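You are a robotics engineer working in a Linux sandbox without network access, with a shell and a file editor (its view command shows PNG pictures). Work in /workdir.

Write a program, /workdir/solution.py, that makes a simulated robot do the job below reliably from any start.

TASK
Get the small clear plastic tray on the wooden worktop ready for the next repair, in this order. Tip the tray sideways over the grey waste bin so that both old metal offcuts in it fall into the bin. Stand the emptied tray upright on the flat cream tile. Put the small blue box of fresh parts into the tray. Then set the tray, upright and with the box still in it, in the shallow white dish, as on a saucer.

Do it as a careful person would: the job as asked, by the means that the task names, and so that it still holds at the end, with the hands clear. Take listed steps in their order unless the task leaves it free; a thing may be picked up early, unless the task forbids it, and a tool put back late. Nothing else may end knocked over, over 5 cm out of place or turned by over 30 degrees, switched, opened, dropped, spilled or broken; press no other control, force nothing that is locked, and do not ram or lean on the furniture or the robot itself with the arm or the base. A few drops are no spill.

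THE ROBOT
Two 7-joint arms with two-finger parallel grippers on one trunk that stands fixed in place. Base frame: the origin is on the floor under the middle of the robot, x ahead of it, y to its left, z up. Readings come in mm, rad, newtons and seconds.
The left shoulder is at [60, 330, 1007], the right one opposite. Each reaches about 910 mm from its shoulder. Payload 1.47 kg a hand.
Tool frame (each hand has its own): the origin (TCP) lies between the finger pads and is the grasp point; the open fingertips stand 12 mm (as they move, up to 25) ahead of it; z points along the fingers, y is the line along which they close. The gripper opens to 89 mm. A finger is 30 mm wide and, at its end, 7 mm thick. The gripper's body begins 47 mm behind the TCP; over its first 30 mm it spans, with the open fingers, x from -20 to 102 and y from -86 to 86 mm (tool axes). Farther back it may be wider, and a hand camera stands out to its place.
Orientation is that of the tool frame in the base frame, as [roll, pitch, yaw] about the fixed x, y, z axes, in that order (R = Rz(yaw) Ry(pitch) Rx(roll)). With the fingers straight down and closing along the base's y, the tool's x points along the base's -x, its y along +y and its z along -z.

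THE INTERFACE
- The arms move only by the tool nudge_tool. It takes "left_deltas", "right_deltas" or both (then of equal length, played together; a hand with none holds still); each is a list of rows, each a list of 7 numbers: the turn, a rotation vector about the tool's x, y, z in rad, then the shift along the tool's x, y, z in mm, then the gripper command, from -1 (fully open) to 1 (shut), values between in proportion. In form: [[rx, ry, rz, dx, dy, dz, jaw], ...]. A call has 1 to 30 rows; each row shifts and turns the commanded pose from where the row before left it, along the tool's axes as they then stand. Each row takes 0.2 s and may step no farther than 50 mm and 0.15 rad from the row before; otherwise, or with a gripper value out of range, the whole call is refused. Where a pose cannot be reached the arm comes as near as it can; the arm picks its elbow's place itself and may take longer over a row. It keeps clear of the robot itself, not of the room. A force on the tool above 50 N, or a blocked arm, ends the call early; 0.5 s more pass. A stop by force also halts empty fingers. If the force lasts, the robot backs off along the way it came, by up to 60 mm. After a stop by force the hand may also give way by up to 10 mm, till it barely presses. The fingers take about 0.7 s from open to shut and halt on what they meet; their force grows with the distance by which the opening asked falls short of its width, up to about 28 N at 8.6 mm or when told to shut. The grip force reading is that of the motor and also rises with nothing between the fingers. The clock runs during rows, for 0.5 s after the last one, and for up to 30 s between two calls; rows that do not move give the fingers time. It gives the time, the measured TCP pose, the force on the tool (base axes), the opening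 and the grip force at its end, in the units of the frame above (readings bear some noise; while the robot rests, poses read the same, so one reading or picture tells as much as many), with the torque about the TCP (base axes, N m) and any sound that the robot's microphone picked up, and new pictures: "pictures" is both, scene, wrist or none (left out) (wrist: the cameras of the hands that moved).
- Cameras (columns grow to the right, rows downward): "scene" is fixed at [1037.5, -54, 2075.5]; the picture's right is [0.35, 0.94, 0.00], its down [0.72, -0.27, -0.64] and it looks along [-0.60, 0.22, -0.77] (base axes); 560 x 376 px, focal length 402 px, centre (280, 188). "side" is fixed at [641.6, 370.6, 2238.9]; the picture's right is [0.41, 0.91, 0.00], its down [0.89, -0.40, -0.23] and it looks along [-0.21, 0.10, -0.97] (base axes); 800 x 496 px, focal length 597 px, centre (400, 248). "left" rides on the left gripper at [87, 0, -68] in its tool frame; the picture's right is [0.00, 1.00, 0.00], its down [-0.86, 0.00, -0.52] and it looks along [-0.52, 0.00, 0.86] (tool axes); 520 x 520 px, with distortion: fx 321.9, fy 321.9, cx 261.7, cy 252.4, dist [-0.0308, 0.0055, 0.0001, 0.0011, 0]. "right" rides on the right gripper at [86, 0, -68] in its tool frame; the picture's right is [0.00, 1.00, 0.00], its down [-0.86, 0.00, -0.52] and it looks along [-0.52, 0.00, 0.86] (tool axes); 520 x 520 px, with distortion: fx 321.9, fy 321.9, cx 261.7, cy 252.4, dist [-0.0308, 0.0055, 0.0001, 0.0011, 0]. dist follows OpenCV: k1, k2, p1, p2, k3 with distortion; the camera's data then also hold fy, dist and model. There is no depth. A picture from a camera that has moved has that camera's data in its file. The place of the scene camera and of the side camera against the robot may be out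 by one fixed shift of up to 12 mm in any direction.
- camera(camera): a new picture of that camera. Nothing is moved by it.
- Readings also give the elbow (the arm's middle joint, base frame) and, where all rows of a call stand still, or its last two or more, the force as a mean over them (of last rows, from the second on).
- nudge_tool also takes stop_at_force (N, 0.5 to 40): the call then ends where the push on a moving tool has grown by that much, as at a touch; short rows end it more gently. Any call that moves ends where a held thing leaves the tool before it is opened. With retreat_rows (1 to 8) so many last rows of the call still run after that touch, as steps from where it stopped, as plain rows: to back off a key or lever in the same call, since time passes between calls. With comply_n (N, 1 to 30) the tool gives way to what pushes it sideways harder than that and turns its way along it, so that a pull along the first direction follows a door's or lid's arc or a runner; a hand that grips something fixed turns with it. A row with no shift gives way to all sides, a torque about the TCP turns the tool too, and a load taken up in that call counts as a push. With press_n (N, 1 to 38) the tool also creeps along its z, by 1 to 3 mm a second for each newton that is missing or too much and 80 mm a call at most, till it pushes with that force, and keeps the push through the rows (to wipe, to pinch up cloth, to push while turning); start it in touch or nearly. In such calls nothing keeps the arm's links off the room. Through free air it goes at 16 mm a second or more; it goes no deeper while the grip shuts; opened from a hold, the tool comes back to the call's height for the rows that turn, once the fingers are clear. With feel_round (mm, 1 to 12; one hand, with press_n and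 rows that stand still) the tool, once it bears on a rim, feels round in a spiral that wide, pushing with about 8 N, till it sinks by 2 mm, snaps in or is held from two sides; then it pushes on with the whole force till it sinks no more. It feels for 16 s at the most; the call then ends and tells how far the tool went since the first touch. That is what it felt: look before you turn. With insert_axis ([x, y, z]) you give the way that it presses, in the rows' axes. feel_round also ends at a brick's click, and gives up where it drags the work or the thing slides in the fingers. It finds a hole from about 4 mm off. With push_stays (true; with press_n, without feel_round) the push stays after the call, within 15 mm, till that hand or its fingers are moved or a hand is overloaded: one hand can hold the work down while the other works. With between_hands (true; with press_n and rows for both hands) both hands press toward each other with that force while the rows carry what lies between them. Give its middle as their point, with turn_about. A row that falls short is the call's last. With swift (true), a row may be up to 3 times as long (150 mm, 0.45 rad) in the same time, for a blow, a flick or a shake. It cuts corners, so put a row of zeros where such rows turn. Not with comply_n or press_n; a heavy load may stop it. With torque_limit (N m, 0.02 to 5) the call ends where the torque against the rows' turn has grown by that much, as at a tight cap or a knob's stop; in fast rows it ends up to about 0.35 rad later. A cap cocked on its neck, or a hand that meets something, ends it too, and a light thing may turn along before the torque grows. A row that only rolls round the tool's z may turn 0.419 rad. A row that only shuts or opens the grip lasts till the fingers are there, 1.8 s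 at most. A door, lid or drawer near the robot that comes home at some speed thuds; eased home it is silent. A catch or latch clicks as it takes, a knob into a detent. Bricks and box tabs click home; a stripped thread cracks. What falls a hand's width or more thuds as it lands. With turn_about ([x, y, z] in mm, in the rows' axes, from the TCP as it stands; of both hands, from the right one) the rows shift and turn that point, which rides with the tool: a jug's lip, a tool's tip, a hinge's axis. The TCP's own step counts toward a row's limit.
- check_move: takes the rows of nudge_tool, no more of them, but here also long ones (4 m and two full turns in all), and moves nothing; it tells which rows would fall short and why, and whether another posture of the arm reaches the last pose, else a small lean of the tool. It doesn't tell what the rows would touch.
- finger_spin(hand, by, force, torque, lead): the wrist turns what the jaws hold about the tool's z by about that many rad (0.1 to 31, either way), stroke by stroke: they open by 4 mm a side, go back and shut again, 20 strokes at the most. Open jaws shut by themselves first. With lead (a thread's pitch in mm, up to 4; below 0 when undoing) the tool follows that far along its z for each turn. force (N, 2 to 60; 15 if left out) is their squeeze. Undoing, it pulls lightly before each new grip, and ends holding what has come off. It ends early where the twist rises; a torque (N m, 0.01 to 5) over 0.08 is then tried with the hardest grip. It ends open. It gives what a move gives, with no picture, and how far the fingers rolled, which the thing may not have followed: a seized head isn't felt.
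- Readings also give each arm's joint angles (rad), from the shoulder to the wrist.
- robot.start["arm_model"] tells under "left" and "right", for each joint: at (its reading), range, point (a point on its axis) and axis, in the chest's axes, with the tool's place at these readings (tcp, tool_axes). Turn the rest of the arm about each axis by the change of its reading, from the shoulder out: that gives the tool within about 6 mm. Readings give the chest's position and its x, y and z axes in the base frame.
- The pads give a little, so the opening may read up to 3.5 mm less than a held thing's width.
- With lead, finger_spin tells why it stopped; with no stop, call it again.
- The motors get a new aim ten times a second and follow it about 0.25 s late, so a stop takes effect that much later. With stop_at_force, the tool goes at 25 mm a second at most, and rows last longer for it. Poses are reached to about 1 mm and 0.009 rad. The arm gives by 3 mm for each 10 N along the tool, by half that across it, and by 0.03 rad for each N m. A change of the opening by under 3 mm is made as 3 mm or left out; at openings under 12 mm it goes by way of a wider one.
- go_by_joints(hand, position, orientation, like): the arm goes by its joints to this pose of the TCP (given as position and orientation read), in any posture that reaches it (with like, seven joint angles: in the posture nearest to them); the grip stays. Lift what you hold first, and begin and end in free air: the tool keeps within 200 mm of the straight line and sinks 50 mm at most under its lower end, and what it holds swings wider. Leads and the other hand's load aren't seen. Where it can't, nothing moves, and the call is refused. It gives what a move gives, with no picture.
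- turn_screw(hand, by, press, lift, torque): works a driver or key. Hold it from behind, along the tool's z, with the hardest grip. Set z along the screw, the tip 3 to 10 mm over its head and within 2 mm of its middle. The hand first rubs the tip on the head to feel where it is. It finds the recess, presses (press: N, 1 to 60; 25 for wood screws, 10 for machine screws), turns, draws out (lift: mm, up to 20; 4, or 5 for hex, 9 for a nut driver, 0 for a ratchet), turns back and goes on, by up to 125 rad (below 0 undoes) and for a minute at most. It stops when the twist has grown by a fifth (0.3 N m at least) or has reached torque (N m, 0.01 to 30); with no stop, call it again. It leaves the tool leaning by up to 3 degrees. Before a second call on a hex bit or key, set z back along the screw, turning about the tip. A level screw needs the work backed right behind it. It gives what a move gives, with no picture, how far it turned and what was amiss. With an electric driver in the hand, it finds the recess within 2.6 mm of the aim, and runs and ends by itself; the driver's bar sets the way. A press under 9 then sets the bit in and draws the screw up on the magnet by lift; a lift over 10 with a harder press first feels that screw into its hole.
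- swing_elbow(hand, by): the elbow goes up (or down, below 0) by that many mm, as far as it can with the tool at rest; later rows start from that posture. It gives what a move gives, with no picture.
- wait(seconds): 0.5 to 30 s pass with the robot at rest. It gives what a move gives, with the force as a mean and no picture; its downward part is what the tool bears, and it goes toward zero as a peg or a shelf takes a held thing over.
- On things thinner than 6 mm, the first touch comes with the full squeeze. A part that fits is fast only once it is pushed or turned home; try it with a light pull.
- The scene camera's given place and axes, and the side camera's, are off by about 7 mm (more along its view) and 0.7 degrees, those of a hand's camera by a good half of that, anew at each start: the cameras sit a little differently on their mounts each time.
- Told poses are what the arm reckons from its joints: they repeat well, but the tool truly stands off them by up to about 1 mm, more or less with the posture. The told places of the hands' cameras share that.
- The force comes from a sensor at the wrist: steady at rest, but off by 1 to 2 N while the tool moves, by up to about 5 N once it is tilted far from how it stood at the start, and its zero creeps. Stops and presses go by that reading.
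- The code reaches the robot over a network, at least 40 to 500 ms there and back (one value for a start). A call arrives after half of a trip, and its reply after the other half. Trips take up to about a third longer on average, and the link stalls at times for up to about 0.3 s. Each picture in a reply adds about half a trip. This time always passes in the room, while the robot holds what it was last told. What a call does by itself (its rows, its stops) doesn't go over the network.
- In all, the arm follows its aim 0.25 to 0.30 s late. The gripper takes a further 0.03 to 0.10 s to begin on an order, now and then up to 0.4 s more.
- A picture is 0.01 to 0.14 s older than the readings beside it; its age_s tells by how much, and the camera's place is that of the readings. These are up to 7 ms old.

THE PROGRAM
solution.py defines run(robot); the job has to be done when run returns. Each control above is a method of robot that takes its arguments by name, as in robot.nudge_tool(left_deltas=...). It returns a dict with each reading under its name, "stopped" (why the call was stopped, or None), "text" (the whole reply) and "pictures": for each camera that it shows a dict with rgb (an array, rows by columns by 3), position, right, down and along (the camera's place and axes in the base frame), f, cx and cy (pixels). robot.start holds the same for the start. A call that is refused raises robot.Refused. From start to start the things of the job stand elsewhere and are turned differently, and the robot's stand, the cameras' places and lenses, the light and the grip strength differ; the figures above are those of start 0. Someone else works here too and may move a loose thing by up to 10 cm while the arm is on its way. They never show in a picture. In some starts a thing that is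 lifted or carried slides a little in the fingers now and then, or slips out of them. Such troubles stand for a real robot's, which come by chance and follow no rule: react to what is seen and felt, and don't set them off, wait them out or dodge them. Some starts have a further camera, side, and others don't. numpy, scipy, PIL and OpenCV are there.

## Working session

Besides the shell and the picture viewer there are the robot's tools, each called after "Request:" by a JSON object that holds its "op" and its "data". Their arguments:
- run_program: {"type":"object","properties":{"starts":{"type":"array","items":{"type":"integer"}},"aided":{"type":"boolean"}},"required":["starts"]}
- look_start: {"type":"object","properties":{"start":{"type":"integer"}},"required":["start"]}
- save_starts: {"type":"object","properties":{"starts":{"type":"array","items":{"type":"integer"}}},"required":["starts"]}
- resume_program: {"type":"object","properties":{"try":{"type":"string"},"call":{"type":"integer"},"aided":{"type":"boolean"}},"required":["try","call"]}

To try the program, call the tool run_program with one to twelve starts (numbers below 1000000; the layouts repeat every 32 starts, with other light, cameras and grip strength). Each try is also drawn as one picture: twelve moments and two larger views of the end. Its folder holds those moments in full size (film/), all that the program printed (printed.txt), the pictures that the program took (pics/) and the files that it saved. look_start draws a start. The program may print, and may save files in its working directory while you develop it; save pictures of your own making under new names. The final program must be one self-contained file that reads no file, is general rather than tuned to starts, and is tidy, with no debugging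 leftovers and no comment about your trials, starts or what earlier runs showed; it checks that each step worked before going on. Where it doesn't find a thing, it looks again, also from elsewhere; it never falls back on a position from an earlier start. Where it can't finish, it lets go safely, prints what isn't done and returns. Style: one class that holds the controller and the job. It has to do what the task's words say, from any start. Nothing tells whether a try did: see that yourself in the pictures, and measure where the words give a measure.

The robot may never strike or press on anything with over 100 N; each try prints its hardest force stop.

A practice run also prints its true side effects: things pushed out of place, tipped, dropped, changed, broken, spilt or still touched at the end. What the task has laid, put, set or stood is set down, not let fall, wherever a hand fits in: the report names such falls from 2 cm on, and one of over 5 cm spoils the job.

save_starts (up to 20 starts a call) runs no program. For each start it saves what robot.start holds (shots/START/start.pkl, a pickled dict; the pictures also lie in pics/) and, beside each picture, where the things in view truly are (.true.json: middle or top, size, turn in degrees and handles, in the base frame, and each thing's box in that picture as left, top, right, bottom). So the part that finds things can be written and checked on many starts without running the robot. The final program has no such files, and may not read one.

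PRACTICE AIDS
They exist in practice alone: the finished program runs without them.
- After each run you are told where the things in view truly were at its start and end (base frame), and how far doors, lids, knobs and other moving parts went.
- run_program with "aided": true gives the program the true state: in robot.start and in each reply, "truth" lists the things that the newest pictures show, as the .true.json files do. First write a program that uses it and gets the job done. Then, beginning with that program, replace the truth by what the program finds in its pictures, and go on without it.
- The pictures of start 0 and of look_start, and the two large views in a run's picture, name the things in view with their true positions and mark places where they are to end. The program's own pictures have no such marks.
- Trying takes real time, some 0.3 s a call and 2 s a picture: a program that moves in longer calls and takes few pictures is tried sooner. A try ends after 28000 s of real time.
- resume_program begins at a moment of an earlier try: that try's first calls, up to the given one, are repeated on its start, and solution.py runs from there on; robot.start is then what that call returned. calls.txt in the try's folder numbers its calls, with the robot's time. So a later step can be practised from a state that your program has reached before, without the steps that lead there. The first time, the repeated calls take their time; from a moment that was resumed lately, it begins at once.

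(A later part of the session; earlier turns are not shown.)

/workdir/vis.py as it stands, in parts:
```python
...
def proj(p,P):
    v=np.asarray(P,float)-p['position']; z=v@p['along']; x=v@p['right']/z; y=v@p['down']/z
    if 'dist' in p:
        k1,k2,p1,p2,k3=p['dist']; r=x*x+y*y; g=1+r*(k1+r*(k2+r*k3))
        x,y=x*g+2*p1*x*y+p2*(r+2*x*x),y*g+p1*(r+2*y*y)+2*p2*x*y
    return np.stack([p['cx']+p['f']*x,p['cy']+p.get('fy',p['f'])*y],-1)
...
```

```bash
cd /workdir; mkdir -p src
cat > src/10_head.py <<'E'
"""Empty the parts tray into the bin, stand it on the tile, put the box in it and set it in the dish.

Lengths are in mm and angles in rad. A pose is a 4 x 4 matrix. A thing's own frame lies in the
middle of its foot, with x along its longer side and z upward.
"""
import itertools
from types import SimpleNamespace

import cv2
import numpy as np
from scipy.spatial.transform import Rotation

HANDS = ("left", "right")
UP = np.array([0.0, 0.0, 1.0])

# The things of the job: outer sizes, and the wall and floor of the two that are hollow.
SIZE = {"tray": (85, 60, 18), "tile": (100, 76, 12), "box": (48, 46, 34), "dish": (110, 80, 16)}
HOLLOW = ("tray", "dish")
WALL, FLOOR = 3.0, 4.0
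BIN_HEIGHT, BIN_FOOT, BIN_RIM = 270.0, 95.0, 120.0

# The workbench, as lower and upper corners in its own frame: from the front corner of the
# worktop, x along the front edge and y toward the wall.
WORKTOP_Z = 895.0
FURNITURE = {
    "worktop": ((0, 0, -30), (1500, 620, 0)),
    "cupboard": ((0, 0, -895), (1500, 620, -30)),
    "wall": ((-1500, 620, -895), (1500, 700, 1500)),
    "shelf": ((0, 360, 400), (1500, 620, 427)),
    "stock": ((180, 385, 427), (1500, 620, 485)),
    "cabinet": ((581, 117, 0), (1090, 300, 230)),
    "handles": ((612, 85, 0), (1060, 117, 205)),
    "scale": ((355, 308, 0), (527, 528, 20)),
}


# ---------------------------------------------------------------------------------- geometry

def pose(position=(0, 0, 0), turn=(0, 0, 0)):
    """Poses from positions and rotation vectors; both may be stacked."""
    position, turn = np.broadcast_arrays(np.asarray(position, float), np.asarray(turn, float))
    result = np.zeros(position.shape[:-1] + (4, 4))
    turns = Rotation.from_rotvec(turn.reshape(-1, 3).copy()).as_matrix()
    result[..., :3, :3] = turns.reshape(position.shape + (3,))
    result[..., :3, 3] = position
    result[..., 3, 3] = 1
    return result


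def upright(position, yaw):
    return pose(position, np.multiply.outer(yaw, UP))


def inverse(frame):
    return np.linalg.inv(frame)


def transform(frame, points):
    return np.asarray(points, float) @ np.swapaxes(frame[..., :3, :3], -1, -2) + frame[..., None, :3, 3]


def shifted(frame, offset):
    return pose(offset) @ frame


def turned(frame, turn):
    """The pose turned about its own origin by a rotation vector in base axes."""
    result = pose(turn=turn) @ frame
    result[..., :3, 3] = frame[..., :3, 3]
    return result


def yaw_of(frame):
    return np.arctan2(frame[..., 1, 0], frame[..., 0, 0])


def lean_of(frame):
    return np.arccos(np.clip(frame[..., 2, 2], -1, 1))


def wrap(angle, period=2 * np.pi):
    return (angle + period / 2) % period - period / 2


def length(vectors):
    return np.linalg.norm(vectors, axis=-1)


def difference(start, end):
    """The shift and the rotation vector, in base axes, that lead from one pose to another."""
    turn = end[..., :3, :3] @ np.swapaxes(start[..., :3, :3], -1, -2)
    vector = Rotation.from_matrix(turn.reshape(-1, 3, 3)).as_rotvec().reshape(turn.shape[:-1])
    return end[..., :3, 3] - start[..., :3, 3], vector


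def grid(*axes):
    return np.stack(np.meshgrid(*axes, indexing="ij"), -1).reshape(-1, len(axes))


def solid(frame, low, high, kind="block"):
    """A block, an open-topped block ("hollow") or the bin's cone ("bin"), between two corners."""
    low, high = np.asarray(low, float), np.asarray(high, float)
    centre = frame @ pose((low + high) / 2)
    return SimpleNamespace(frame=centre, back=inverse(centre), half=(high - low) / 2, kind=kind)


def thing_solid(name, frame):
    if name == "bin":
        return solid(frame, (-BIN_RIM, -BIN_RIM, 0), (BIN_RIM, BIN_RIM, BIN_HEIGHT), "bin")
    x, y, z = SIZE[name]
    return solid(frame, (-x / 2, -y / 2, 0), (x / 2, y / 2, z), "hollow" if name in HOLLOW else "block")


def distance(solids, points):
    """The distance of each point from the nearest solid; negative within one."""
    flat = np.ascontiguousarray(np.reshape(points, (-1, 3)).T, np.float32)
    nearest = np.full(flat.shape[1], 1e4, np.float32)
    for body in solids:
        back, half = body.back.astype(np.float32), body.half.astype(np.float32)
        local = back[:3, :3] @ flat + back[:3, 3:]
        beyond = np.abs(local) - half[:, None]
        if body.kind == "bin":
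            flare = np.clip(local[2] / half[2] + 1, 0, 2) * (BIN_RIM - BIN_FOOT) / 2
            beyond = np.stack([np.hypot(local[0], local[1]) - BIN_FOOT - flare, beyond[2]])
        gap = np.sqrt((np.maximum(beyond, 0) ** 2).sum(0)) + np.minimum(beyond.max(0), 0)
        if body.kind == "hollow":
            above_floor = local[2] + half[2] - FLOOR
            from_wall = np.hypot(np.maximum(-beyond[:2].max(0) - WALL, 0), np.maximum(beyond[2], 0))
            inside = beyond[:2].max(0) < -WALL
            gap = np.where(inside, np.minimum(above_floor, from_wall), gap)
        np.minimum(nearest, gap, out=nearest)
    return nearest.reshape(np.shape(points)[:-1])


def hidden(solids, eye, points):
    """Which points a solid hides from the eye."""
    result = np.zeros(np.shape(points)[:-1], bool)
    for body in solids:
        start = transform(body.back, [eye])[0]
        rays = transform(body.back, points) - start
        rays = np.where(np.abs(rays) < 1e-6, 1e-6, rays)
        if body.kind == "bin":
            for share in np.linspace(0, 1, 12):
                along = ((2 * share - 1) * body.half[2] - start[2]) / rays[..., 2]
                radius = length(start[:2] + along[..., None] * rays[..., :2])
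                result |= (radius < BIN_FOOT + share * (BIN_RIM - BIN_FOOT) + 5) & (along > 0) & (along < 0.99)
        else:
            near, far = (-body.half - start) / rays, (body.half - start) / rays
            enter, leave = np.minimum(near, far).max(-1), np.maximum(near, far).min(-1)
            result |= (enter < leave) & (leave > 0) & (enter < 1 - 2 / length(rays))
    return result

E
cat > src/30_see.py <<'E'

# ---------------------------------------------------------------------------------- pictures

def make_view(picture):
    """A picture as maps of tint (0 on wood, lower toward blue) and log brightness, with its camera."""
    camera = np.eye(4)
    axes = np.column_stack([picture["right"], picture["down"], picture["along"]])
    camera[:3, :3], camera[:3, 3] = Rotation.from_matrix(axes).as_matrix(), picture["position"]
    rgb = cv2.GaussianBlur(np.asarray(picture["rgb"], np.float32), (0, 0), 0.8) + 6
    warmth, light = np.log(rgb[..., 0] / rgb[..., 2]), np.log(rgb.mean(2))
    wooden = (warmth > 0.5) & (warmth < 1.1) & (light > 3.5)
    for _ in range(3):
        wood = np.median(warmth[wooden]) if wooden.sum() > 500 else 0.65
        wooden = (np.abs(warmth - wood) < 0.15) & (light > 3.5)
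    wood_light = np.median(light[wooden]) if wooden.sum() > 500 else np.median(light)
    return SimpleNamespace(camera=camera, focal=np.array([picture["f"], picture.get("fy", picture["f"])]),
                           centre=np.array([picture["cx"], picture["cy"]]) - 0.5,
                           dist=picture.get("dist", np.zeros(5)), blockers=[],
                           maps=np.dstack([warmth - wood, light - wood_light]).astype(np.float32))


def project(view, points):
    local = transform(inverse(view.camera), points)
    depth = np.maximum(local[..., 2], 1e-3)
    x, y = np.clip(local[..., 0] / depth, -2, 2), np.clip(local[..., 1] / depth, -2, 2)
    k1, k2, p1, p2, k3 = view.dist
    square = x * x + y * y
    gain = 1 + square * (k1 + square * (k2 + square * k3))
    bent = np.stack([x * gain + 2 * p1 * x * y + p2 * (square + 2 * x * x),
                     y * gain + 2 * p2 * x * y + p1 * (square + 2 * y * y)], -1)
    return (bent * view.focal + view.centre).astype(np.float32)


def sample(view, points):
    """Tint and brightness where the picture shows these points (rows by columns by 3); NaN outside it."""
    return cv2.remap(view.maps, project(view, points), None, cv2.INTER_LINEAR,
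                     borderMode=cv2.BORDER_CONSTANT, borderValue=(np.nan, np.nan))


def ramp(values, zero, one):
    return np.clip((values - zero) / (one - zero), 0, 1)


def plan_view(view, frame, xs, ys, height, blockers=()):
    """The picture laid onto a level plane of the frame; NaN where it shows something else."""
    points = transform(frame, grid(xs, ys, [height])).reshape(len(xs), len(ys), 3)
    maps = sample(view, points)
    maps[hidden(blockers, view.camera[:3, 3], points)] = np.nan
    return maps[..., 0], maps[..., 1]


def correlate(evidence, pattern):
    return cv2.filter2D(np.nan_to_num(evidence).astype(np.float32), -1, pattern.astype(np.float32),
                        borderType=cv2.BORDER_CONSTANT)


def outline(body, eye, spacing, corner=0.0):
    """Points on the outline of a block as the eye sees it, and outward directions across it."""
    eye = transform(body.back, [eye])[0]
    points, normals = [np.zeros((0, 3))], [np.zeros((0, 3))]
    for axis, first, second in itertools.product(range(3), (-1, 1), (-1, 1)):
        a, b = (axis + 1) % 3, (axis + 2) % 3
        reach = body.half[axis] - corner
        if (first * eye[a] > body.half[a]) == (second * eye[b] > body.half[b]) or (corner and axis == 2):
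            continue
        edge = np.zeros((max(int(2 * reach / spacing), 2), 3))
        edge[:, axis] = np.linspace(-reach, reach, len(edge) + 2)[1:-1]
        edge[:, a], edge[:, b] = first * body.half[a], second * body.half[b]
        across = np.cross(np.eye(3)[axis], edge - eye)
        points.append(edge)
        normals.append(across * (np.sign((across * edge).sum(1)) / length(across))[:, None])
    return transform(body.frame, np.concatenate(points)), np.concatenate(normals) @ body.frame[:3, :3].T


def edges(view, points, normals, rate, blockers=()):
    """Edge points that a view shows, with the rule that rates the step from inside to outside."""
    eye = view.camera[:3, 3]
    shown = np.ones(len(points), bool)
    for offset in (-2, 2):
        shown &= ~hidden([*blockers, *view.blockers], eye, points + offset * normals)
    shown &= ~np.isnan(sample(view, points[None])[0, :, 0])
    pixel = length(points - eye)[:, None] / view.focal[0]
    return SimpleNamespace(view=view, points=points[shown], steps=(normals * pixel)[shown], rate=rate)


def to_warmer(step):
    return np.tanh(step[..., 0] / 0.35)


def to_cooler(step):
    return np.tanh(-step[..., 0] / 0.35)


def to_brighter(step):
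    return np.tanh(step[..., 1] / 0.8)


def any_step(step):
    return np.tanh(np.hypot(step[..., 0], step[..., 1]) / 0.3)


def edge_scores(groups, motions, width):
    """How well the edges lie on steps in their pictures after each of the motions."""
    total, count = np.zeros(len(motions)), 0
    for group in groups:
        if len(group.points):
            pixels = np.maximum(1.2, width / length(group.steps))[:, None]
            inner, outer = (sample(group.view, transform(motions, group.points + side * pixels * group.steps))
                            for side in (-1, 1))
            total += np.nansum(group.rate(outer - inner), 1)
            count += len(group.points)
    return total / max(count, 1)


def fit_edges(model, guess, spans, finest=0.1):
    """The pose near the guess whose model edges fit best, and its score.

    model(pose) gives the edges; spans tells how far to search along and about the pose's own axes.
    """
    spans = np.array(spans, float)
    free = spans > 0
    steps = np.zeros((7 ** free.sum(), 6))
    steps[:, free] = grid(*[np.linspace(-1, 1, 7)] * free.sum())
    while True:
        offsets = steps * spans
        trials = guess @ pose(offsets[:, :3], offsets[:, 3:])
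        spacing = spans[:3].max() / 3
        scores = edge_scores(model(guess), trials @ inverse(guess), 0.7 * spacing) - 1e-4 * length(steps)
        guess = trials[scores.argmax()]
        if spacing < finest:
            return guess, scores.max()
        spans *= 0.5


def furniture(bench, names=FURNITURE):
    return [solid(bench, *FURNITURE[name]) for name in names]


def search_bench(views):
    """The bench's pose, roughly: where worktop, shelf and cabinet together explain the colours best."""
    cell, best = 15, (0, None)
    places, span = np.arange(-1800, 1801, cell), np.arange(-900, 901, cell)
    x, y = np.meshgrid(span, span, indexing="ij")
    patterns = {}
    for name in ("worktop", "shelf", "cabinet"):
        low, high = FURNITURE[name]
        beyond = np.maximum.reduce([low[0] - x, x - high[0], low[1] - y, y - high[1]])
        patterns[name] = np.where(beyond < 0, 1.0, np.where(beyond < 120, -0.7, 0))
    for yaw in np.radians(np.arange(-180, 180, 4)):
        frame, score = upright((0, 0, WORKTOP_Z), yaw), 0
        for name, pattern in patterns.items():
            tints = np.array([plan_view(view, frame, places, places, FURNITURE[name][1][2])[0] for view in views])
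            evidence = 3 * ramp(tints, -0.75, -0.9) if name == "cabinet" else ramp(np.abs(tints), 0.3, 0.15)
            score = score + correlate(np.nansum(evidence, 0), pattern)
        i, j = np.unravel_index(score.argmax(), score.shape)
        if score[i, j] > best[0]:
            best = score[i, j], frame @ pose((places[i], places[j], 0))
    return best[1]


def fit_bench(views, guess, reach, blockers=()):
    def model(bench):
        groups = []
        for view, name in itertools.product(views, ("worktop", "shelf", "cabinet")):
            body, = furniture(bench, [name])
            others = furniture(bench, {"worktop", "shelf", "cabinet", "handles"} - {name})
            points, normals = outline(body, view.camera[:3, 3], 8 if name == "cabinet" else 20)
            near = transform(inverse(bench), points)[:, 0] < 900
            rate = to_warmer if name == "cabinet" else to_cooler
            groups.append(edges(view, points[near], normals[near], rate, [*others, *blockers]))
        return groups

    middle = pose((500, 150, 0))
    found, score = fit_edges(lambda frame: model(frame @ inverse(middle)), guess @ middle,
                             (reach, reach, 0, 0, 0, reach / 500), 0.4)
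    return found @ inverse(middle), score


def search_bin(views, bench):
    """The bin's pose, roughly: where a dull grey cone stands on the worktop."""
    cell, score = 5, 0
    xs, ys, span = np.arange(-200, 800, cell), np.arange(-200, 700, cell), np.arange(-160, 161, cell)
    radius = np.hypot(*np.meshgrid(span, span))
    for view, share in itertools.product(views, (0, 0.5, 1)):
        tint, light = plan_view(view, bench, xs, ys, share * BIN_HEIGHT, view.blockers)
        grey = ramp(tint, -0.35, -0.5) * ramp(tint, -0.95, -0.8) * ramp(light, 0.6, 0.3)
        beyond = radius - BIN_FOOT - share * (BIN_RIM - BIN_FOOT)
        score = score + correlate(grey - 0.5 * ramp(tint, -0.35, -0.2), (beyond < 0) - 0.6 * (np.abs(beyond - 20) < 20))
    score[(xs < 50) | (xs > 500)] = score[:, (ys < 50) | (ys > 520)] = -np.inf
    i, j = np.unravel_index(score.argmax(), score.shape)
    return bench @ pose((xs[i], ys[j], 0))


def fit_bin(views, guess, reach, blockers=()):
    angles = np.linspace(0, 2 * np.pi, 90, endpoint=False)
    ring = np.column_stack([np.cos(angles), np.sin(angles), 0 * angles])

    def model(frame):
        groups = []
        for view in views:
            eye = view.camera[:3, 3]
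            foot, rim = frame[:3, 3] + BIN_FOOT * ring, frame[:3, 3] + BIN_RIM * ring + BIN_HEIGHT * UP
            facing = ((eye - foot) * (ring - UP * (BIN_RIM - BIN_FOOT) / BIN_HEIGHT)).sum(1) > 0
            groups.append(edges(view, rim, ring, any_step, blockers))
            for i in np.flatnonzero(facing != np.roll(facing, 1)):
                side = np.linspace(foot[i], rim[i], 25)
                groups.append(edges(view, side, np.tile(ring[i], (25, 1)), to_warmer, blockers))
            if facing.any():
                groups.append(edges(view, foot[facing], ring[facing], to_warmer, blockers))
        return groups

    return fit_edges(model, guess, (reach, reach, 0, 0, 0, 0), 0.4)

E
cat > build.sh <<'E'
cat src/[0-9]*.py > lib.py
E
sh build.sh; cat > t_bench.py <<'E'
import pickle,json,time,sys
from lib import *
np.set_printoptions(precision=1,suppress=True,linewidth=170)
out={}
for s in list(range(31))+list(range(32,40)):
    d=pickle.load(open(f'shots/{s}/start.pkl','rb')); th={t['name']:t for t in json.load(open(f'shots/{s}/pics/000_scene.true.json'))['things'] if 'centre' in t}
    line=f'{s:2d}'
    for cam in ('scene','side'):
        t=time.time(); V=[make_view(d['pictures'][cam])]
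        b0=search_bench(V); b,sc=fit_bench(V,b0,40)
        n0=search_bin(V,b); n,sn=fit_bin(V,n0,40,furniture(b,['shelf','cabinet']))
        a=0 if s%32 in (0,4) else -np.pi/4
        c=transform(upright((0,0,0),-a)@b,[[581,117,0]])[0][:2]-[581,117]
        line+=f' | {c} {np.degrees(yaw_of(b)):5.1f} {sc:.2f} bin {(n0[:2,3]-th["waste bin"]["centre"][:2]).round()} {(n[:2,3]-th["waste bin"]["centre"][:2]).round()} {sn:.2f} {time.time()-t:.1f}s'
        out[s,cam]=b
    print(line,flush=True)
pickle.dump(out,open('bench_est.pkl','wb'))
E
python3 t_bench.py
```

```text
 0 | [230.5 316. ]  -0.2 0.54 bin [ -0. -15.] [ -1. -13.] 0.63 1.9s | [215.7 326. ]  -0.2 0.56 bin [-10.  -4.] [-13.  -1.] 0.71 1.8s
 1 | [196.3 261.5] -45.8 0.46 bin [  1. -28.] [ -1. -27.] 0.62 1.9s | [-381.8  268.3] -93.1 0.15 bin [-114.  492.] [-107.  483.] 0.12 2.1s
 2 | [235.9 298.1] -45.2 0.48 bin [109. 147.] [60. 83.] 0.19 1.9s | [231.4 282. ] -44.8 0.55 bin [7. 3.] [-1.  1.] 0.74 1.9s
 3 | [184.3 264.7] -45.5 0.47 bin [ -7. -22.] [ -7. -20.] 0.51 1.8s | [-104.2  843.1]  90.8 0.11 bin [409. -51.] [373. -14.] 0.44 1.7s
 4 | [215.5 241.8]   0.8 0.58 bin [-21.   4.] [-23.   8.] 0.53 1.6s | [ 88.5 231.5]   0.5 0.20 bin [-7.  2.] [-7.  3.] 0.77 1.8s
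 5 | [243.9 276.5] -46.3 0.52 bin [ 10. -13.] [ 13. -12.] 0.50 1.7s | [-24.4 985.6] 123.9 0.10 bin [369. -39.] [370. -47.] 0.21 1.7s
 6 | [163.5 269.8] -45.5 0.49 bin [-20.   1.] [-17.   5.] 0.50 1.7s | [172.9 280.8] -44.9 0.59 bin [-6.  3.] [-6.  8.] 0.71 1.7s
 7 | [ 72.4 266.3] -44.6 0.26 bin [-15.  -4.] [-21.  -8.] 0.59 1.6s | [238.3 258.5] -45.0 0.47 bin [-4. -8.] [-14. -17.] 0.92 1.7s
 8 | [218.3 208.5] -46.1 0.52 bin [-20.  -9.] [-19.  -1.] 0.51 1.7s | [224.  221.9] -45.4 0.48 bin [-14.  -3.] [-13.  -0.] 0.65 1.7s
 9 | [188.7 289.3] -43.9 0.64 bin [  2. -11.] [3. 0.] 0.61 1.7s | [188.3 297. ] -44.7 0.55 bin [1. 9.] [10. 12.] 0.68 1.7s
10 | [167.9 267.1] -45.0 0.57 bin [-21.  -4.] [-21.  -1.] 0.58 1.7s | [195.9 266.2] -45.0 0.54 bin [ -8. -25.] [ -7. -21.] 0.57 1.7s
11 | [111.5 727.5]  41.6 0.13 bin [-11.  20.] [-13.  25.] 0.68 1.6s | [181.8 274.9] -44.7 0.63 bin [-5. -5.] [-7. -6.] 0.73 1.7s
12 | [178.8 229.2] -46.3 0.51 bin [ 3. -2.] [3. 1.] 0.59 1.6s | [-397.2  195.1] -98.1 0.04 bin [ 9. 13.] [ 9. -1.] 0.83 1.7s
13 | [179. 272.] -46.3 0.52 bin [-2. -8.] [-0. -7.] 0.54 1.6s | [-144.   892.8] 145.0 0.09 bin [389. -19.] [405.  18.] 0.27 1.7s
14 | [149.9 804.9]  74.1 0.08 bin [407. -38.] [417.  32.] 0.31 1.6s | [200.5 281. ] -45.1 0.53 bin [21. -2.] [ 7. -7.] 0.91 1.6s
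15 | [195.3 219.4] -45.4 0.50 bin [  4. -20.] [  2. -23.] 0.49 1.6s | [-214.5  963.9] 130.5 0.08 bin [359. -11.] [352.   2.] 0.30 1.6s
16 | [169.8 303.6] -44.1 0.57 bin [-9. 13.] [-7. 20.] 0.68 1.6s | [-85.  848.6]  90.9 0.06 bin [59. -1.] [59. -1.] 0.00 1.6s
17 | [126.1 722. ]  45.4 0.16 bin [30. -8.] [22.  0.] 0.59 1.6s | [192.8 293.3] -44.7 0.57 bin [6. 3.] [10.  6.] 0.56 1.7s
18 | [161.7 212.1] -45.0 0.52 bin [-0.  2.] [-17.   4.] 0.36 1.7s | [-444.   232.8] -89.4 0.17 bin [-190.  194.] [-211.  152.] 0.17 1.7s
19 | [180.8 222. ] -45.3 0.52 bin [-6. -5.] [-5. -4.] 0.59 1.8s | [175.2 219.3] -45.1 0.58 bin [-13.  -4.] [-11.  -2.] 0.72 1.8s
20 | [234.1 224.8] -45.6 0.61 bin [ 1. -6.] [ 0. -2.] 0.54 1.9s | [-338.4  280.8] -93.1 0.07 bin [ 11. 509.] [-15. 536.] 0.12 1.9s
21 | [135.3 804.8]  68.2 0.07 bin [352. -77.] [343. -28.] 0.31 1.7s | [ 71.6 279.9] -44.5 0.21 bin [-4. -1.] [-1.  2.] 0.61 1.6s
22 | [115.6 691.3]  41.9 0.11 bin [ 5. 12.] [ 1. 16.] 0.66 1.6s | [ 77.1 291.3] -45.0 0.30 bin [9. 9.] [ 1. 11.] 0.89 1.6s
23 | [-431.8  387.6] -81.1 0.07 bin [-174.  473.] [-214.  505.] 0.10 1.5s | [-133.   886.8] 142.0 0.10 bin [391. -60.] [403. -11.] 0.43 1.6s
24 | [-501.7  403.9] -47.7 0.16 bin [-251.  184.] [-203.  145.] 0.24 1.6s | [180.3 290.7] -45.6 0.58 bin [9. 6.] [8. 7.] 0.65 1.6s
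25 | [188.6 291.5] -44.8 0.74 bin [ 9. -3.] [9. 1.] 0.64 1.6s | [-242.3  198.4] -73.0 0.03 bin [-4.  8.] [-4.  9.] 0.73 1.5s
26 | [-422.2  303.4] -81.1 0.06 bin [-188.  267.] [-118.  214.] 0.41 1.5s | [ 32.5 353.3] -64.9 0.09 bin [319. -51.] [365. -37.] 0.20 1.5s
27 | [-441.7  541.7] -60.5 0.12 bin [-60. 420.] [-97. 468.] 0.13 1.4s | [85.7 47.6] -45.3 0.08 bin [8. 1.] [6. 5.] 0.89 1.5s
28 | [185.8 343.5] -44.9 0.58 bin [10.  1.] [7. 5.] 0.50 1.6s | [201.  344.4] -45.2 0.54 bin [20. -4.] [19.  3.] 0.57 1.6s
29 | [253.3 228.2] -45.4 0.58 bin [ 13. -17.] [ 12. -20.] 0.58 1.4s | [252.1 227.8] -43.0 0.35 bin [22.  3.] [ 7. -5.] 0.88 1.4s
30 | [106.5 235.3] -44.7 0.38 bin [-4.  5.] [-4.  2.] 0.57 1.4s | [-43.7 765. ]  94.1 0.12 bin [ 411. -273.] [ 421. -272.] 0.40 1.4s
32 | [220.5 334. ]   0.1 0.55 bin [-16.   1.] [-15.   1.] 0.56 1.3s | [238.2 308.2]  -0.4 0.48 bin [ 28. -26.] [  9. -27.] 0.39 1.4s
33 | [198.6 306.6] -44.6 0.60 bin [26. -0.] [22.  4.] 0.61 1.4s | [-334.   115.8] -89.5 0.07 bin [-264.   79.] [-283.  108.] 0.17 1.4s
34 | [224.1 282.6] -45.3 0.49 bin [404.  55.] [391.  23.] 0.18 1.3s | [ 56.2 935.3]  77.7 0.06 bin [368.  29.] [453.  65.] 0.35 1.3s
35 | [-429.7  339.3] -77.7 0.06 bin [-175.  259.] [-125.  219.] 0.41 1.3s | [ 35.  854.8] 100.3 0.07 bin [365. -43.] [427. -32.] 0.32 1.3s
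36 | [220.1 241.7]  -1.2 0.55 bin [-8. 14.] [-9. 18.] 0.56 1.3s | [235.1 238.6]  -0.5 0.60 bin [6. 6.] [6. 8.] 0.70 1.3s
37 | [-310.   459.7] -126.8 0.11 bin [ 54. 225.] [108. 164.] 0.24 1.3s | [236.  272.3] -45.3 0.52 bin [ -9. -12.] [ -4. -10.] 0.57 1.4s
38 | [181.2 255.6] -45.1 0.60 bin [-20. -23.] [-19. -16.] 0.60 1.5s | [-469.1  369.7] -107.4 0.10 bin [  5. 514.] [ 51. 481.] 0.13 1.5s
39 | [234.4 282.5] -44.4 0.60 bin [ 3. -3.] [1. 0.] 0.61 1.6s | [-95.3 811.9] 100.9 0.07 bin [ 418. -237.] [ 394. -260.] 0.39 1.6s
```

```bash
cd /workdir; python3 - <<'E'
s=open('src/10_head.py').read()
s=s.replace('''def hidden(solids, eye, points):''','''def entry(low, high, start, rays):
    """How far along each ray it enters the block between two corners; infinite where it misses."""
    enter, leave = 0, np.inf
    for axis in range(3):
        rate = 1 / (rays[..., axis] + 1e-9)
        first, second = (low[axis] - start[..., axis]) * rate, (high[axis] - start[..., axis]) * rate
        enter, leave = np.maximum(enter, np.minimum(first, second)), np.minimum(leave, np.maximum(first, second))
    return np.where(enter < leave, enter, np.inf)


def hidden(solids, eye, points):''')
s=s.replace('''        rays = np.where(np.abs(rays) < 1e-6, 1e-6, rays)
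''','').replace("- start[2]) / rays[..., 2]","- start[2]) / (rays[..., 2] + 1e-9)")
s=s.replace('''            near, far = (-body.half - start) / rays, (body.half - start) / rays
            enter, leave = np.minimum(near, far).max(-1), np.maximum(near, far).min(-1)
            result |= (enter < leave) & (leave > 0) & (enter < 1 - 2 / length(rays))
''','''            result |= entry(-body.half, body.half, start, rays) < 1 - 2 / length(rays)
''')
open('src/10_head.py','w').write(s)
s=open('src/30_see.py').read()
a=s.index('def search_bench'); b=s.index('def fit_bench')
s=s[:a]+'''def search_bench(views, random):
    """The bench's pose, roughly: where its wood and its blue cabinet explain the colours best."""
    eyes, rays, tints = [], [], []
    for view in views:
        rows, columns = view.maps.shape[:2]
        pixels = grid(np.linspace(8, columns - 8, 26), np.linspace(8, rows - 8, 20))
        local = np.column_stack([(pixels - view.centre) / view.focal, np.ones(len(pixels))])
        rays.append(local @ view.camera[:3, :3].T)
        eyes.append(np.tile(view.camera[:3, 3], (len(pixels), 1)))
        tints.append(sample(view, (eyes[-1] + 500 * rays[-1])[None])[0, :, 0])
    eyes, rays, tints = (np.concatenate(parts) for parts in (eyes, rays, tints))
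    wood, blue = np.nan_to_num(ramp(np.abs(tints), 0.3, 0.15)), np.nan_to_num(ramp(tints, -0.75, -0.9))

    def benches(trials):
        return upright(trials * (1, 1, 0) + WORKTOP_Z * UP, trials[:, 2]) @ pose(-WORK_MIDDLE)

    def scores(trials):
        back = inverse(benches(trials))
        start = transform(back, eyes).astype(np.float32)
        along = (rays @ np.swapaxes(back[:, :3, :3], 1, 2)).astype(np.float32)
        top, shelf, cabinet = (entry(*FURNITURE[name], start, along) for name in ("worktop", "shelf", "cabinet"))
        planks = np.minimum(top, shelf)
        return (planks < cabinet) @ (2.5 * wood - 0.5 - blue) + (cabinet < planks) @ (4 * blue - 0.3 - 0.5 * wood)

    trials = random.uniform((100, -900, -np.pi), (1000, 900, np.pi), (5000, 3))
    for spread in (80, 50, 30, 20, 12, 8):
        rated = np.concatenate([scores(part) for part in np.array_split(trials, len(trials) // 100)])
        best = trials[np.argsort(-rated)[:int(spread / 2)]]
        trials = np.concatenate([best, random.choice(best, 600) + random.normal(0, spread, (600, 3)) * (1, 1, 0.002)])
    return benches(best[:1])[0]


'''+s[b:]
s=s.replace('''    middle = pose((500, 150, 0))
''','''    middle = pose(WORK_MIDDLE)
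''')
open('src/30_see.py','w').write(s)
s=open('src/10_head.py').read()
s=s.replace('WORKTOP_Z = 895.0\n','WORKTOP_Z = 895.0\nWORK_MIDDLE = np.array([420.0, 180.0, 0.0])\n')
open('src/10_head.py','w').write(s)
E
sh build.sh; cat > t_bench.py <<'E'
import pickle,json,time,sys
from lib import *
np.set_printoptions(precision=0,suppress=True,linewidth=170)
out={}
for s in list(range(31))+list(range(32,40)):
    d=pickle.load(open(f'shots/{s}/start.pkl','rb')); th={t['name']:t for t in json.load(open(f'shots/{s}/pics/000_scene.true.json'))['things'] if 'centre' in t}
    line=f'{s:2d}'
    for cam in (('scene','left'),('side','scene','left')):
        t=time.time(); V=[make_view(d['pictures'][c]) for c in cam]
        b0=search_bench(V,np.random.default_rng(s)); b,sc=fit_bench(V,b0,40)
        n0=search_bin(V,b); n,sn=fit_bin(V,n0,40,furniture(b,['shelf','cabinet']))
        a=0 if s%32 in (0,4) else -np.pi/4
        c=transform(upright((0,0,0),-a)@b,[[581,117,0]])[0][:2]-[581,117]
        c0=transform(upright((0,0,0),-a)@b0,[[581,117,0]])[0][:2]-[581,117]
        line+=f' | {c0} {c} {np.degrees(yaw_of(b)):5.1f} {sc:.2f} bin {(n[:2,3]-th["waste bin"]["centre"][:2]).round()} {sn:.2f} {time.time()-t:.1f}s'
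        out[s,cam[0]]=b
    print(line,flush=True)
pickle.dump(out,open('bench_est.pkl','wb'))
E
python3 t_bench.py
```

```text
 0 | [229. 314.] [230. 317.]  -0.1 0.42 bin [ -0. -13.] 0.49 0.4s | [223. 322.] [229. 320.]  -0.7 0.29 bin [-12.  -1.] 0.41 0.6s
 1 | [185. 256.] [196. 263.] -45.7 0.41 bin [ -1. -27.] 0.49 0.4s | [187. 272.] [190. 265.] -45.1 0.29 bin [ -1. -21.] 0.40 0.6s
 2 | [236. 291.] [237. 298.] -45.2 0.41 bin [2. 3.] 0.36 0.4s | [232. 292.] [236. 285.] -44.4 0.34 bin [0. 1.] 0.50 0.6s
 3 | [179. 261.] [181. 267.] -45.4 0.44 bin [ -8. -20.] 0.39 0.4s | [173. 266.] [182. 267.] -45.3 0.35 bin [5. 3.] 0.32 0.6s
 4 | [224. 231.] [215. 242.]   0.8 0.41 bin [-18.  -2.] 0.37 0.4s | [222. 232.] [220. 235.]  -0.5 0.39 bin [-17.  -2.] 0.39 0.6s
 5 | [235. 277.] [244. 275.] -46.1 0.44 bin [ 14. -10.] 0.36 0.4s | [240. 281.] [245. 284.] -45.6 0.38 bin [13. -6.] 0.40 0.6s
 6 | [184. 267.] [164. 273.] -45.6 0.44 bin [-17.   4.] 0.37 0.4s | [183. 275.] [166. 274.] -45.7 0.38 bin [-7.  7.] 0.39 0.6s
 7 | [231. 273.] [228. 268.] -44.2 0.37 bin [-21.  -8.] 0.47 0.4s | [222. 259.] [238. 260.] -44.9 0.33 bin [-15. -15.] 0.50 0.6s
 8 | [226. 209.] [218. 208.] -46.3 0.42 bin [-19.  -0.] 0.38 0.4s | [220. 211.] [223. 222.] -45.4 0.36 bin [-16.   1.] 0.45 0.6s
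 9 | [184. 281.] [189. 286.] -44.2 0.55 bin [1. 0.] 0.54 0.4s | [182. 289.] [188. 293.] -43.6 0.45 bin [2. 1.] 0.44 0.7s
10 | [160. 272.] [168. 267.] -45.1 0.41 bin [-21.   0.] 0.36 0.4s | [174. 271.] [167. 267.] -45.0 0.37 bin [-20.  -1.] 0.31 0.7s
11 | [183. 285.] [180. 287.] -46.1 0.29 bin [-14.  25.] 0.45 0.4s | [177. 276.] [182. 275.] -44.8 0.37 bin [-5.  5.] 0.42 0.6s
12 | [174. 230.] [181. 232.] -45.8 0.46 bin [3. 2.] 0.51 0.4s | [177. 234.] [187. 237.] -44.6 0.40 bin [3. 2.] 0.49 0.6s
13 | [181. 276.] [179. 274.] -46.4 0.42 bin [ 1. -6.] 0.47 0.4s | [182. 271.] [176. 269.] -45.0 0.40 bin [-1. -3.] 0.39 0.6s
14 | [190. 286.] [189. 284.] -44.6 0.49 bin [2. 1.] 0.55 0.4s | [188. 284.] [189. 281.] -45.0 0.46 bin [2. 0.] 0.53 0.6s
15 | [184. 219.] [197. 219.] -45.4 0.45 bin [  2. -24.] 0.35 0.4s | [180. 225.] [179. 224.] -45.1 0.40 bin [-6.  0.] 0.39 0.6s
16 | [177. 296.] [169. 303.] -44.1 0.42 bin [-7. 20.] 0.46 0.4s | [188. 282.] [193. 304.] -44.3 0.28 bin [-7. 20.] 0.42 0.6s
17 | [190. 298.] [194. 294.] -44.1 0.33 bin [26. -1.] 0.37 0.4s | [185. 290.] [193. 293.] -44.5 0.44 bin [10.  6.] 0.35 0.6s
18 | [177. 218.] [160. 219.] -45.8 0.45 bin [-16.   5.] 0.30 0.4s | [173. 219.] [160. 220.] -46.8 0.31 bin [-0.  6.] 0.35 0.6s
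19 | [183. 221.] [182. 223.] -45.4 0.47 bin [-2.  2.] 0.45 0.4s | [182. 221.] [178. 221.] -45.6 0.44 bin [-11.  -2.] 0.48 0.6s
20 | [236. 228.] [237. 224.] -45.4 0.61 bin [-0. -2.] 0.49 0.4s | [231. 221.] [236. 221.] -45.3 0.50 bin [-5. -6.] 0.50 0.6s
21 | [184. 292.] [186. 289.] -45.4 0.43 bin [2. 0.] 0.40 0.4s | [183. 291.] [185. 284.] -44.9 0.37 bin [-1.  1.] 0.45 0.6s
22 | [183. 290.] [179. 289.] -45.6 0.43 bin [-10.   2.] 0.33 0.4s | [181. 290.] [180. 291.] -45.1 0.49 bin [ 2. 11.] 0.50 0.6s
23 | [181. 334.] [185. 335.] -44.2 0.38 bin [-5.  1.] 0.52 0.4s | [184. 326.] [185. 325.] -44.8 0.41 bin [-5. -1.] 0.47 0.6s
24 | [178. 297.] [181. 296.] -44.4 0.40 bin [-4. 14.] 0.40 0.4s | [175. 290.] [180. 291.] -45.5 0.40 bin [7. 7.] 0.43 0.6s
25 | [185. 289.] [188. 291.] -44.8 0.61 bin [4. 3.] 0.50 0.4s | [167. 287.] [188. 287.] -45.1 0.48 bin [3. 3.] 0.45 0.6s
26 | [180. 283.] [180. 266.] -44.6 0.42 bin [-24.  -6.] 0.38 0.4s | [177. 272.] [178. 274.] -45.1 0.37 bin [-9. -0.] 0.39 0.6s
27 | [191. 298.] [177. 275.] -46.7 0.35 bin [ 4. 12.] 0.47 0.4s | [185. 284.] [189. 287.] -44.8 0.36 bin [7. 5.] 0.54 0.6s
28 | [184. 340.] [185. 342.] -44.6 0.49 bin [5. 7.] 0.37 0.4s | [190. 344.] [185. 344.] -45.1 0.43 bin [15. -1.] 0.32 0.7s
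29 | [233. 232.] [254. 227.] -45.1 0.48 bin [ 12. -20.] 0.43 0.4s | [243. 236.] [253. 228.] -45.2 0.47 bin [ 12. -20.] 0.38 0.7s
30 | [232. 231.] [229. 229.] -44.8 0.45 bin [-3. -3.] 0.46 0.4s | [225. 231.] [227. 235.] -45.1 0.44 bin [-6. 10.] 0.55 0.6s
32 | [222. 335.] [222. 329.]   0.1 0.44 bin [-15.   1.] 0.41 0.4s | [229. 314.] [234. 307.]  -0.8 0.25 bin [  4. -24.] 0.28 0.6s
33 | [183. 310.] [199. 307.] -44.7 0.44 bin [22.  4.] 0.44 0.4s | [180. 299.] [198. 307.] -44.6 0.29 bin [21.  4.] 0.43 0.6s
34 | [224. 284.] [225. 283.] -45.1 0.48 bin [-2.  5.] 0.45 0.4s | [235. 285.] [229. 285.] -44.8 0.49 bin [1. 6.] 0.46 0.6s
35 | [169. 276.] [166. 273.] -45.1 0.44 bin [-22.   8.] 0.43 0.4s | [176. 289.] [186. 287.] -43.6 0.29 bin [1. 7.] 0.38 0.6s
36 | [223. 238.] [221. 241.]  -1.2 0.46 bin [-9. -0.] 0.40 0.4s | [236. 236.] [233. 239.]  -0.9 0.41 bin [-4. 11.] 0.39 0.6s
37 | [229. 290.] [235. 290.] -44.6 0.49 bin [7. 2.] 0.50 0.4s | [236. 276.] [236. 272.] -45.3 0.33 bin [2. 3.] 0.39 0.6s
38 | [178. 258.] [182. 255.] -45.2 0.50 bin [-19. -17.] 0.40 0.4s | [181. 260.] [183. 254.] -45.5 0.35 bin [-19. -17.] 0.37 0.6s
39 | [230. 279.] [232. 283.] -44.5 0.50 bin [1. 1.] 0.46 0.4s | [228. 287.] [231. 287.] -44.4 0.44 bin [4. 4.] 0.48 0.6s
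```

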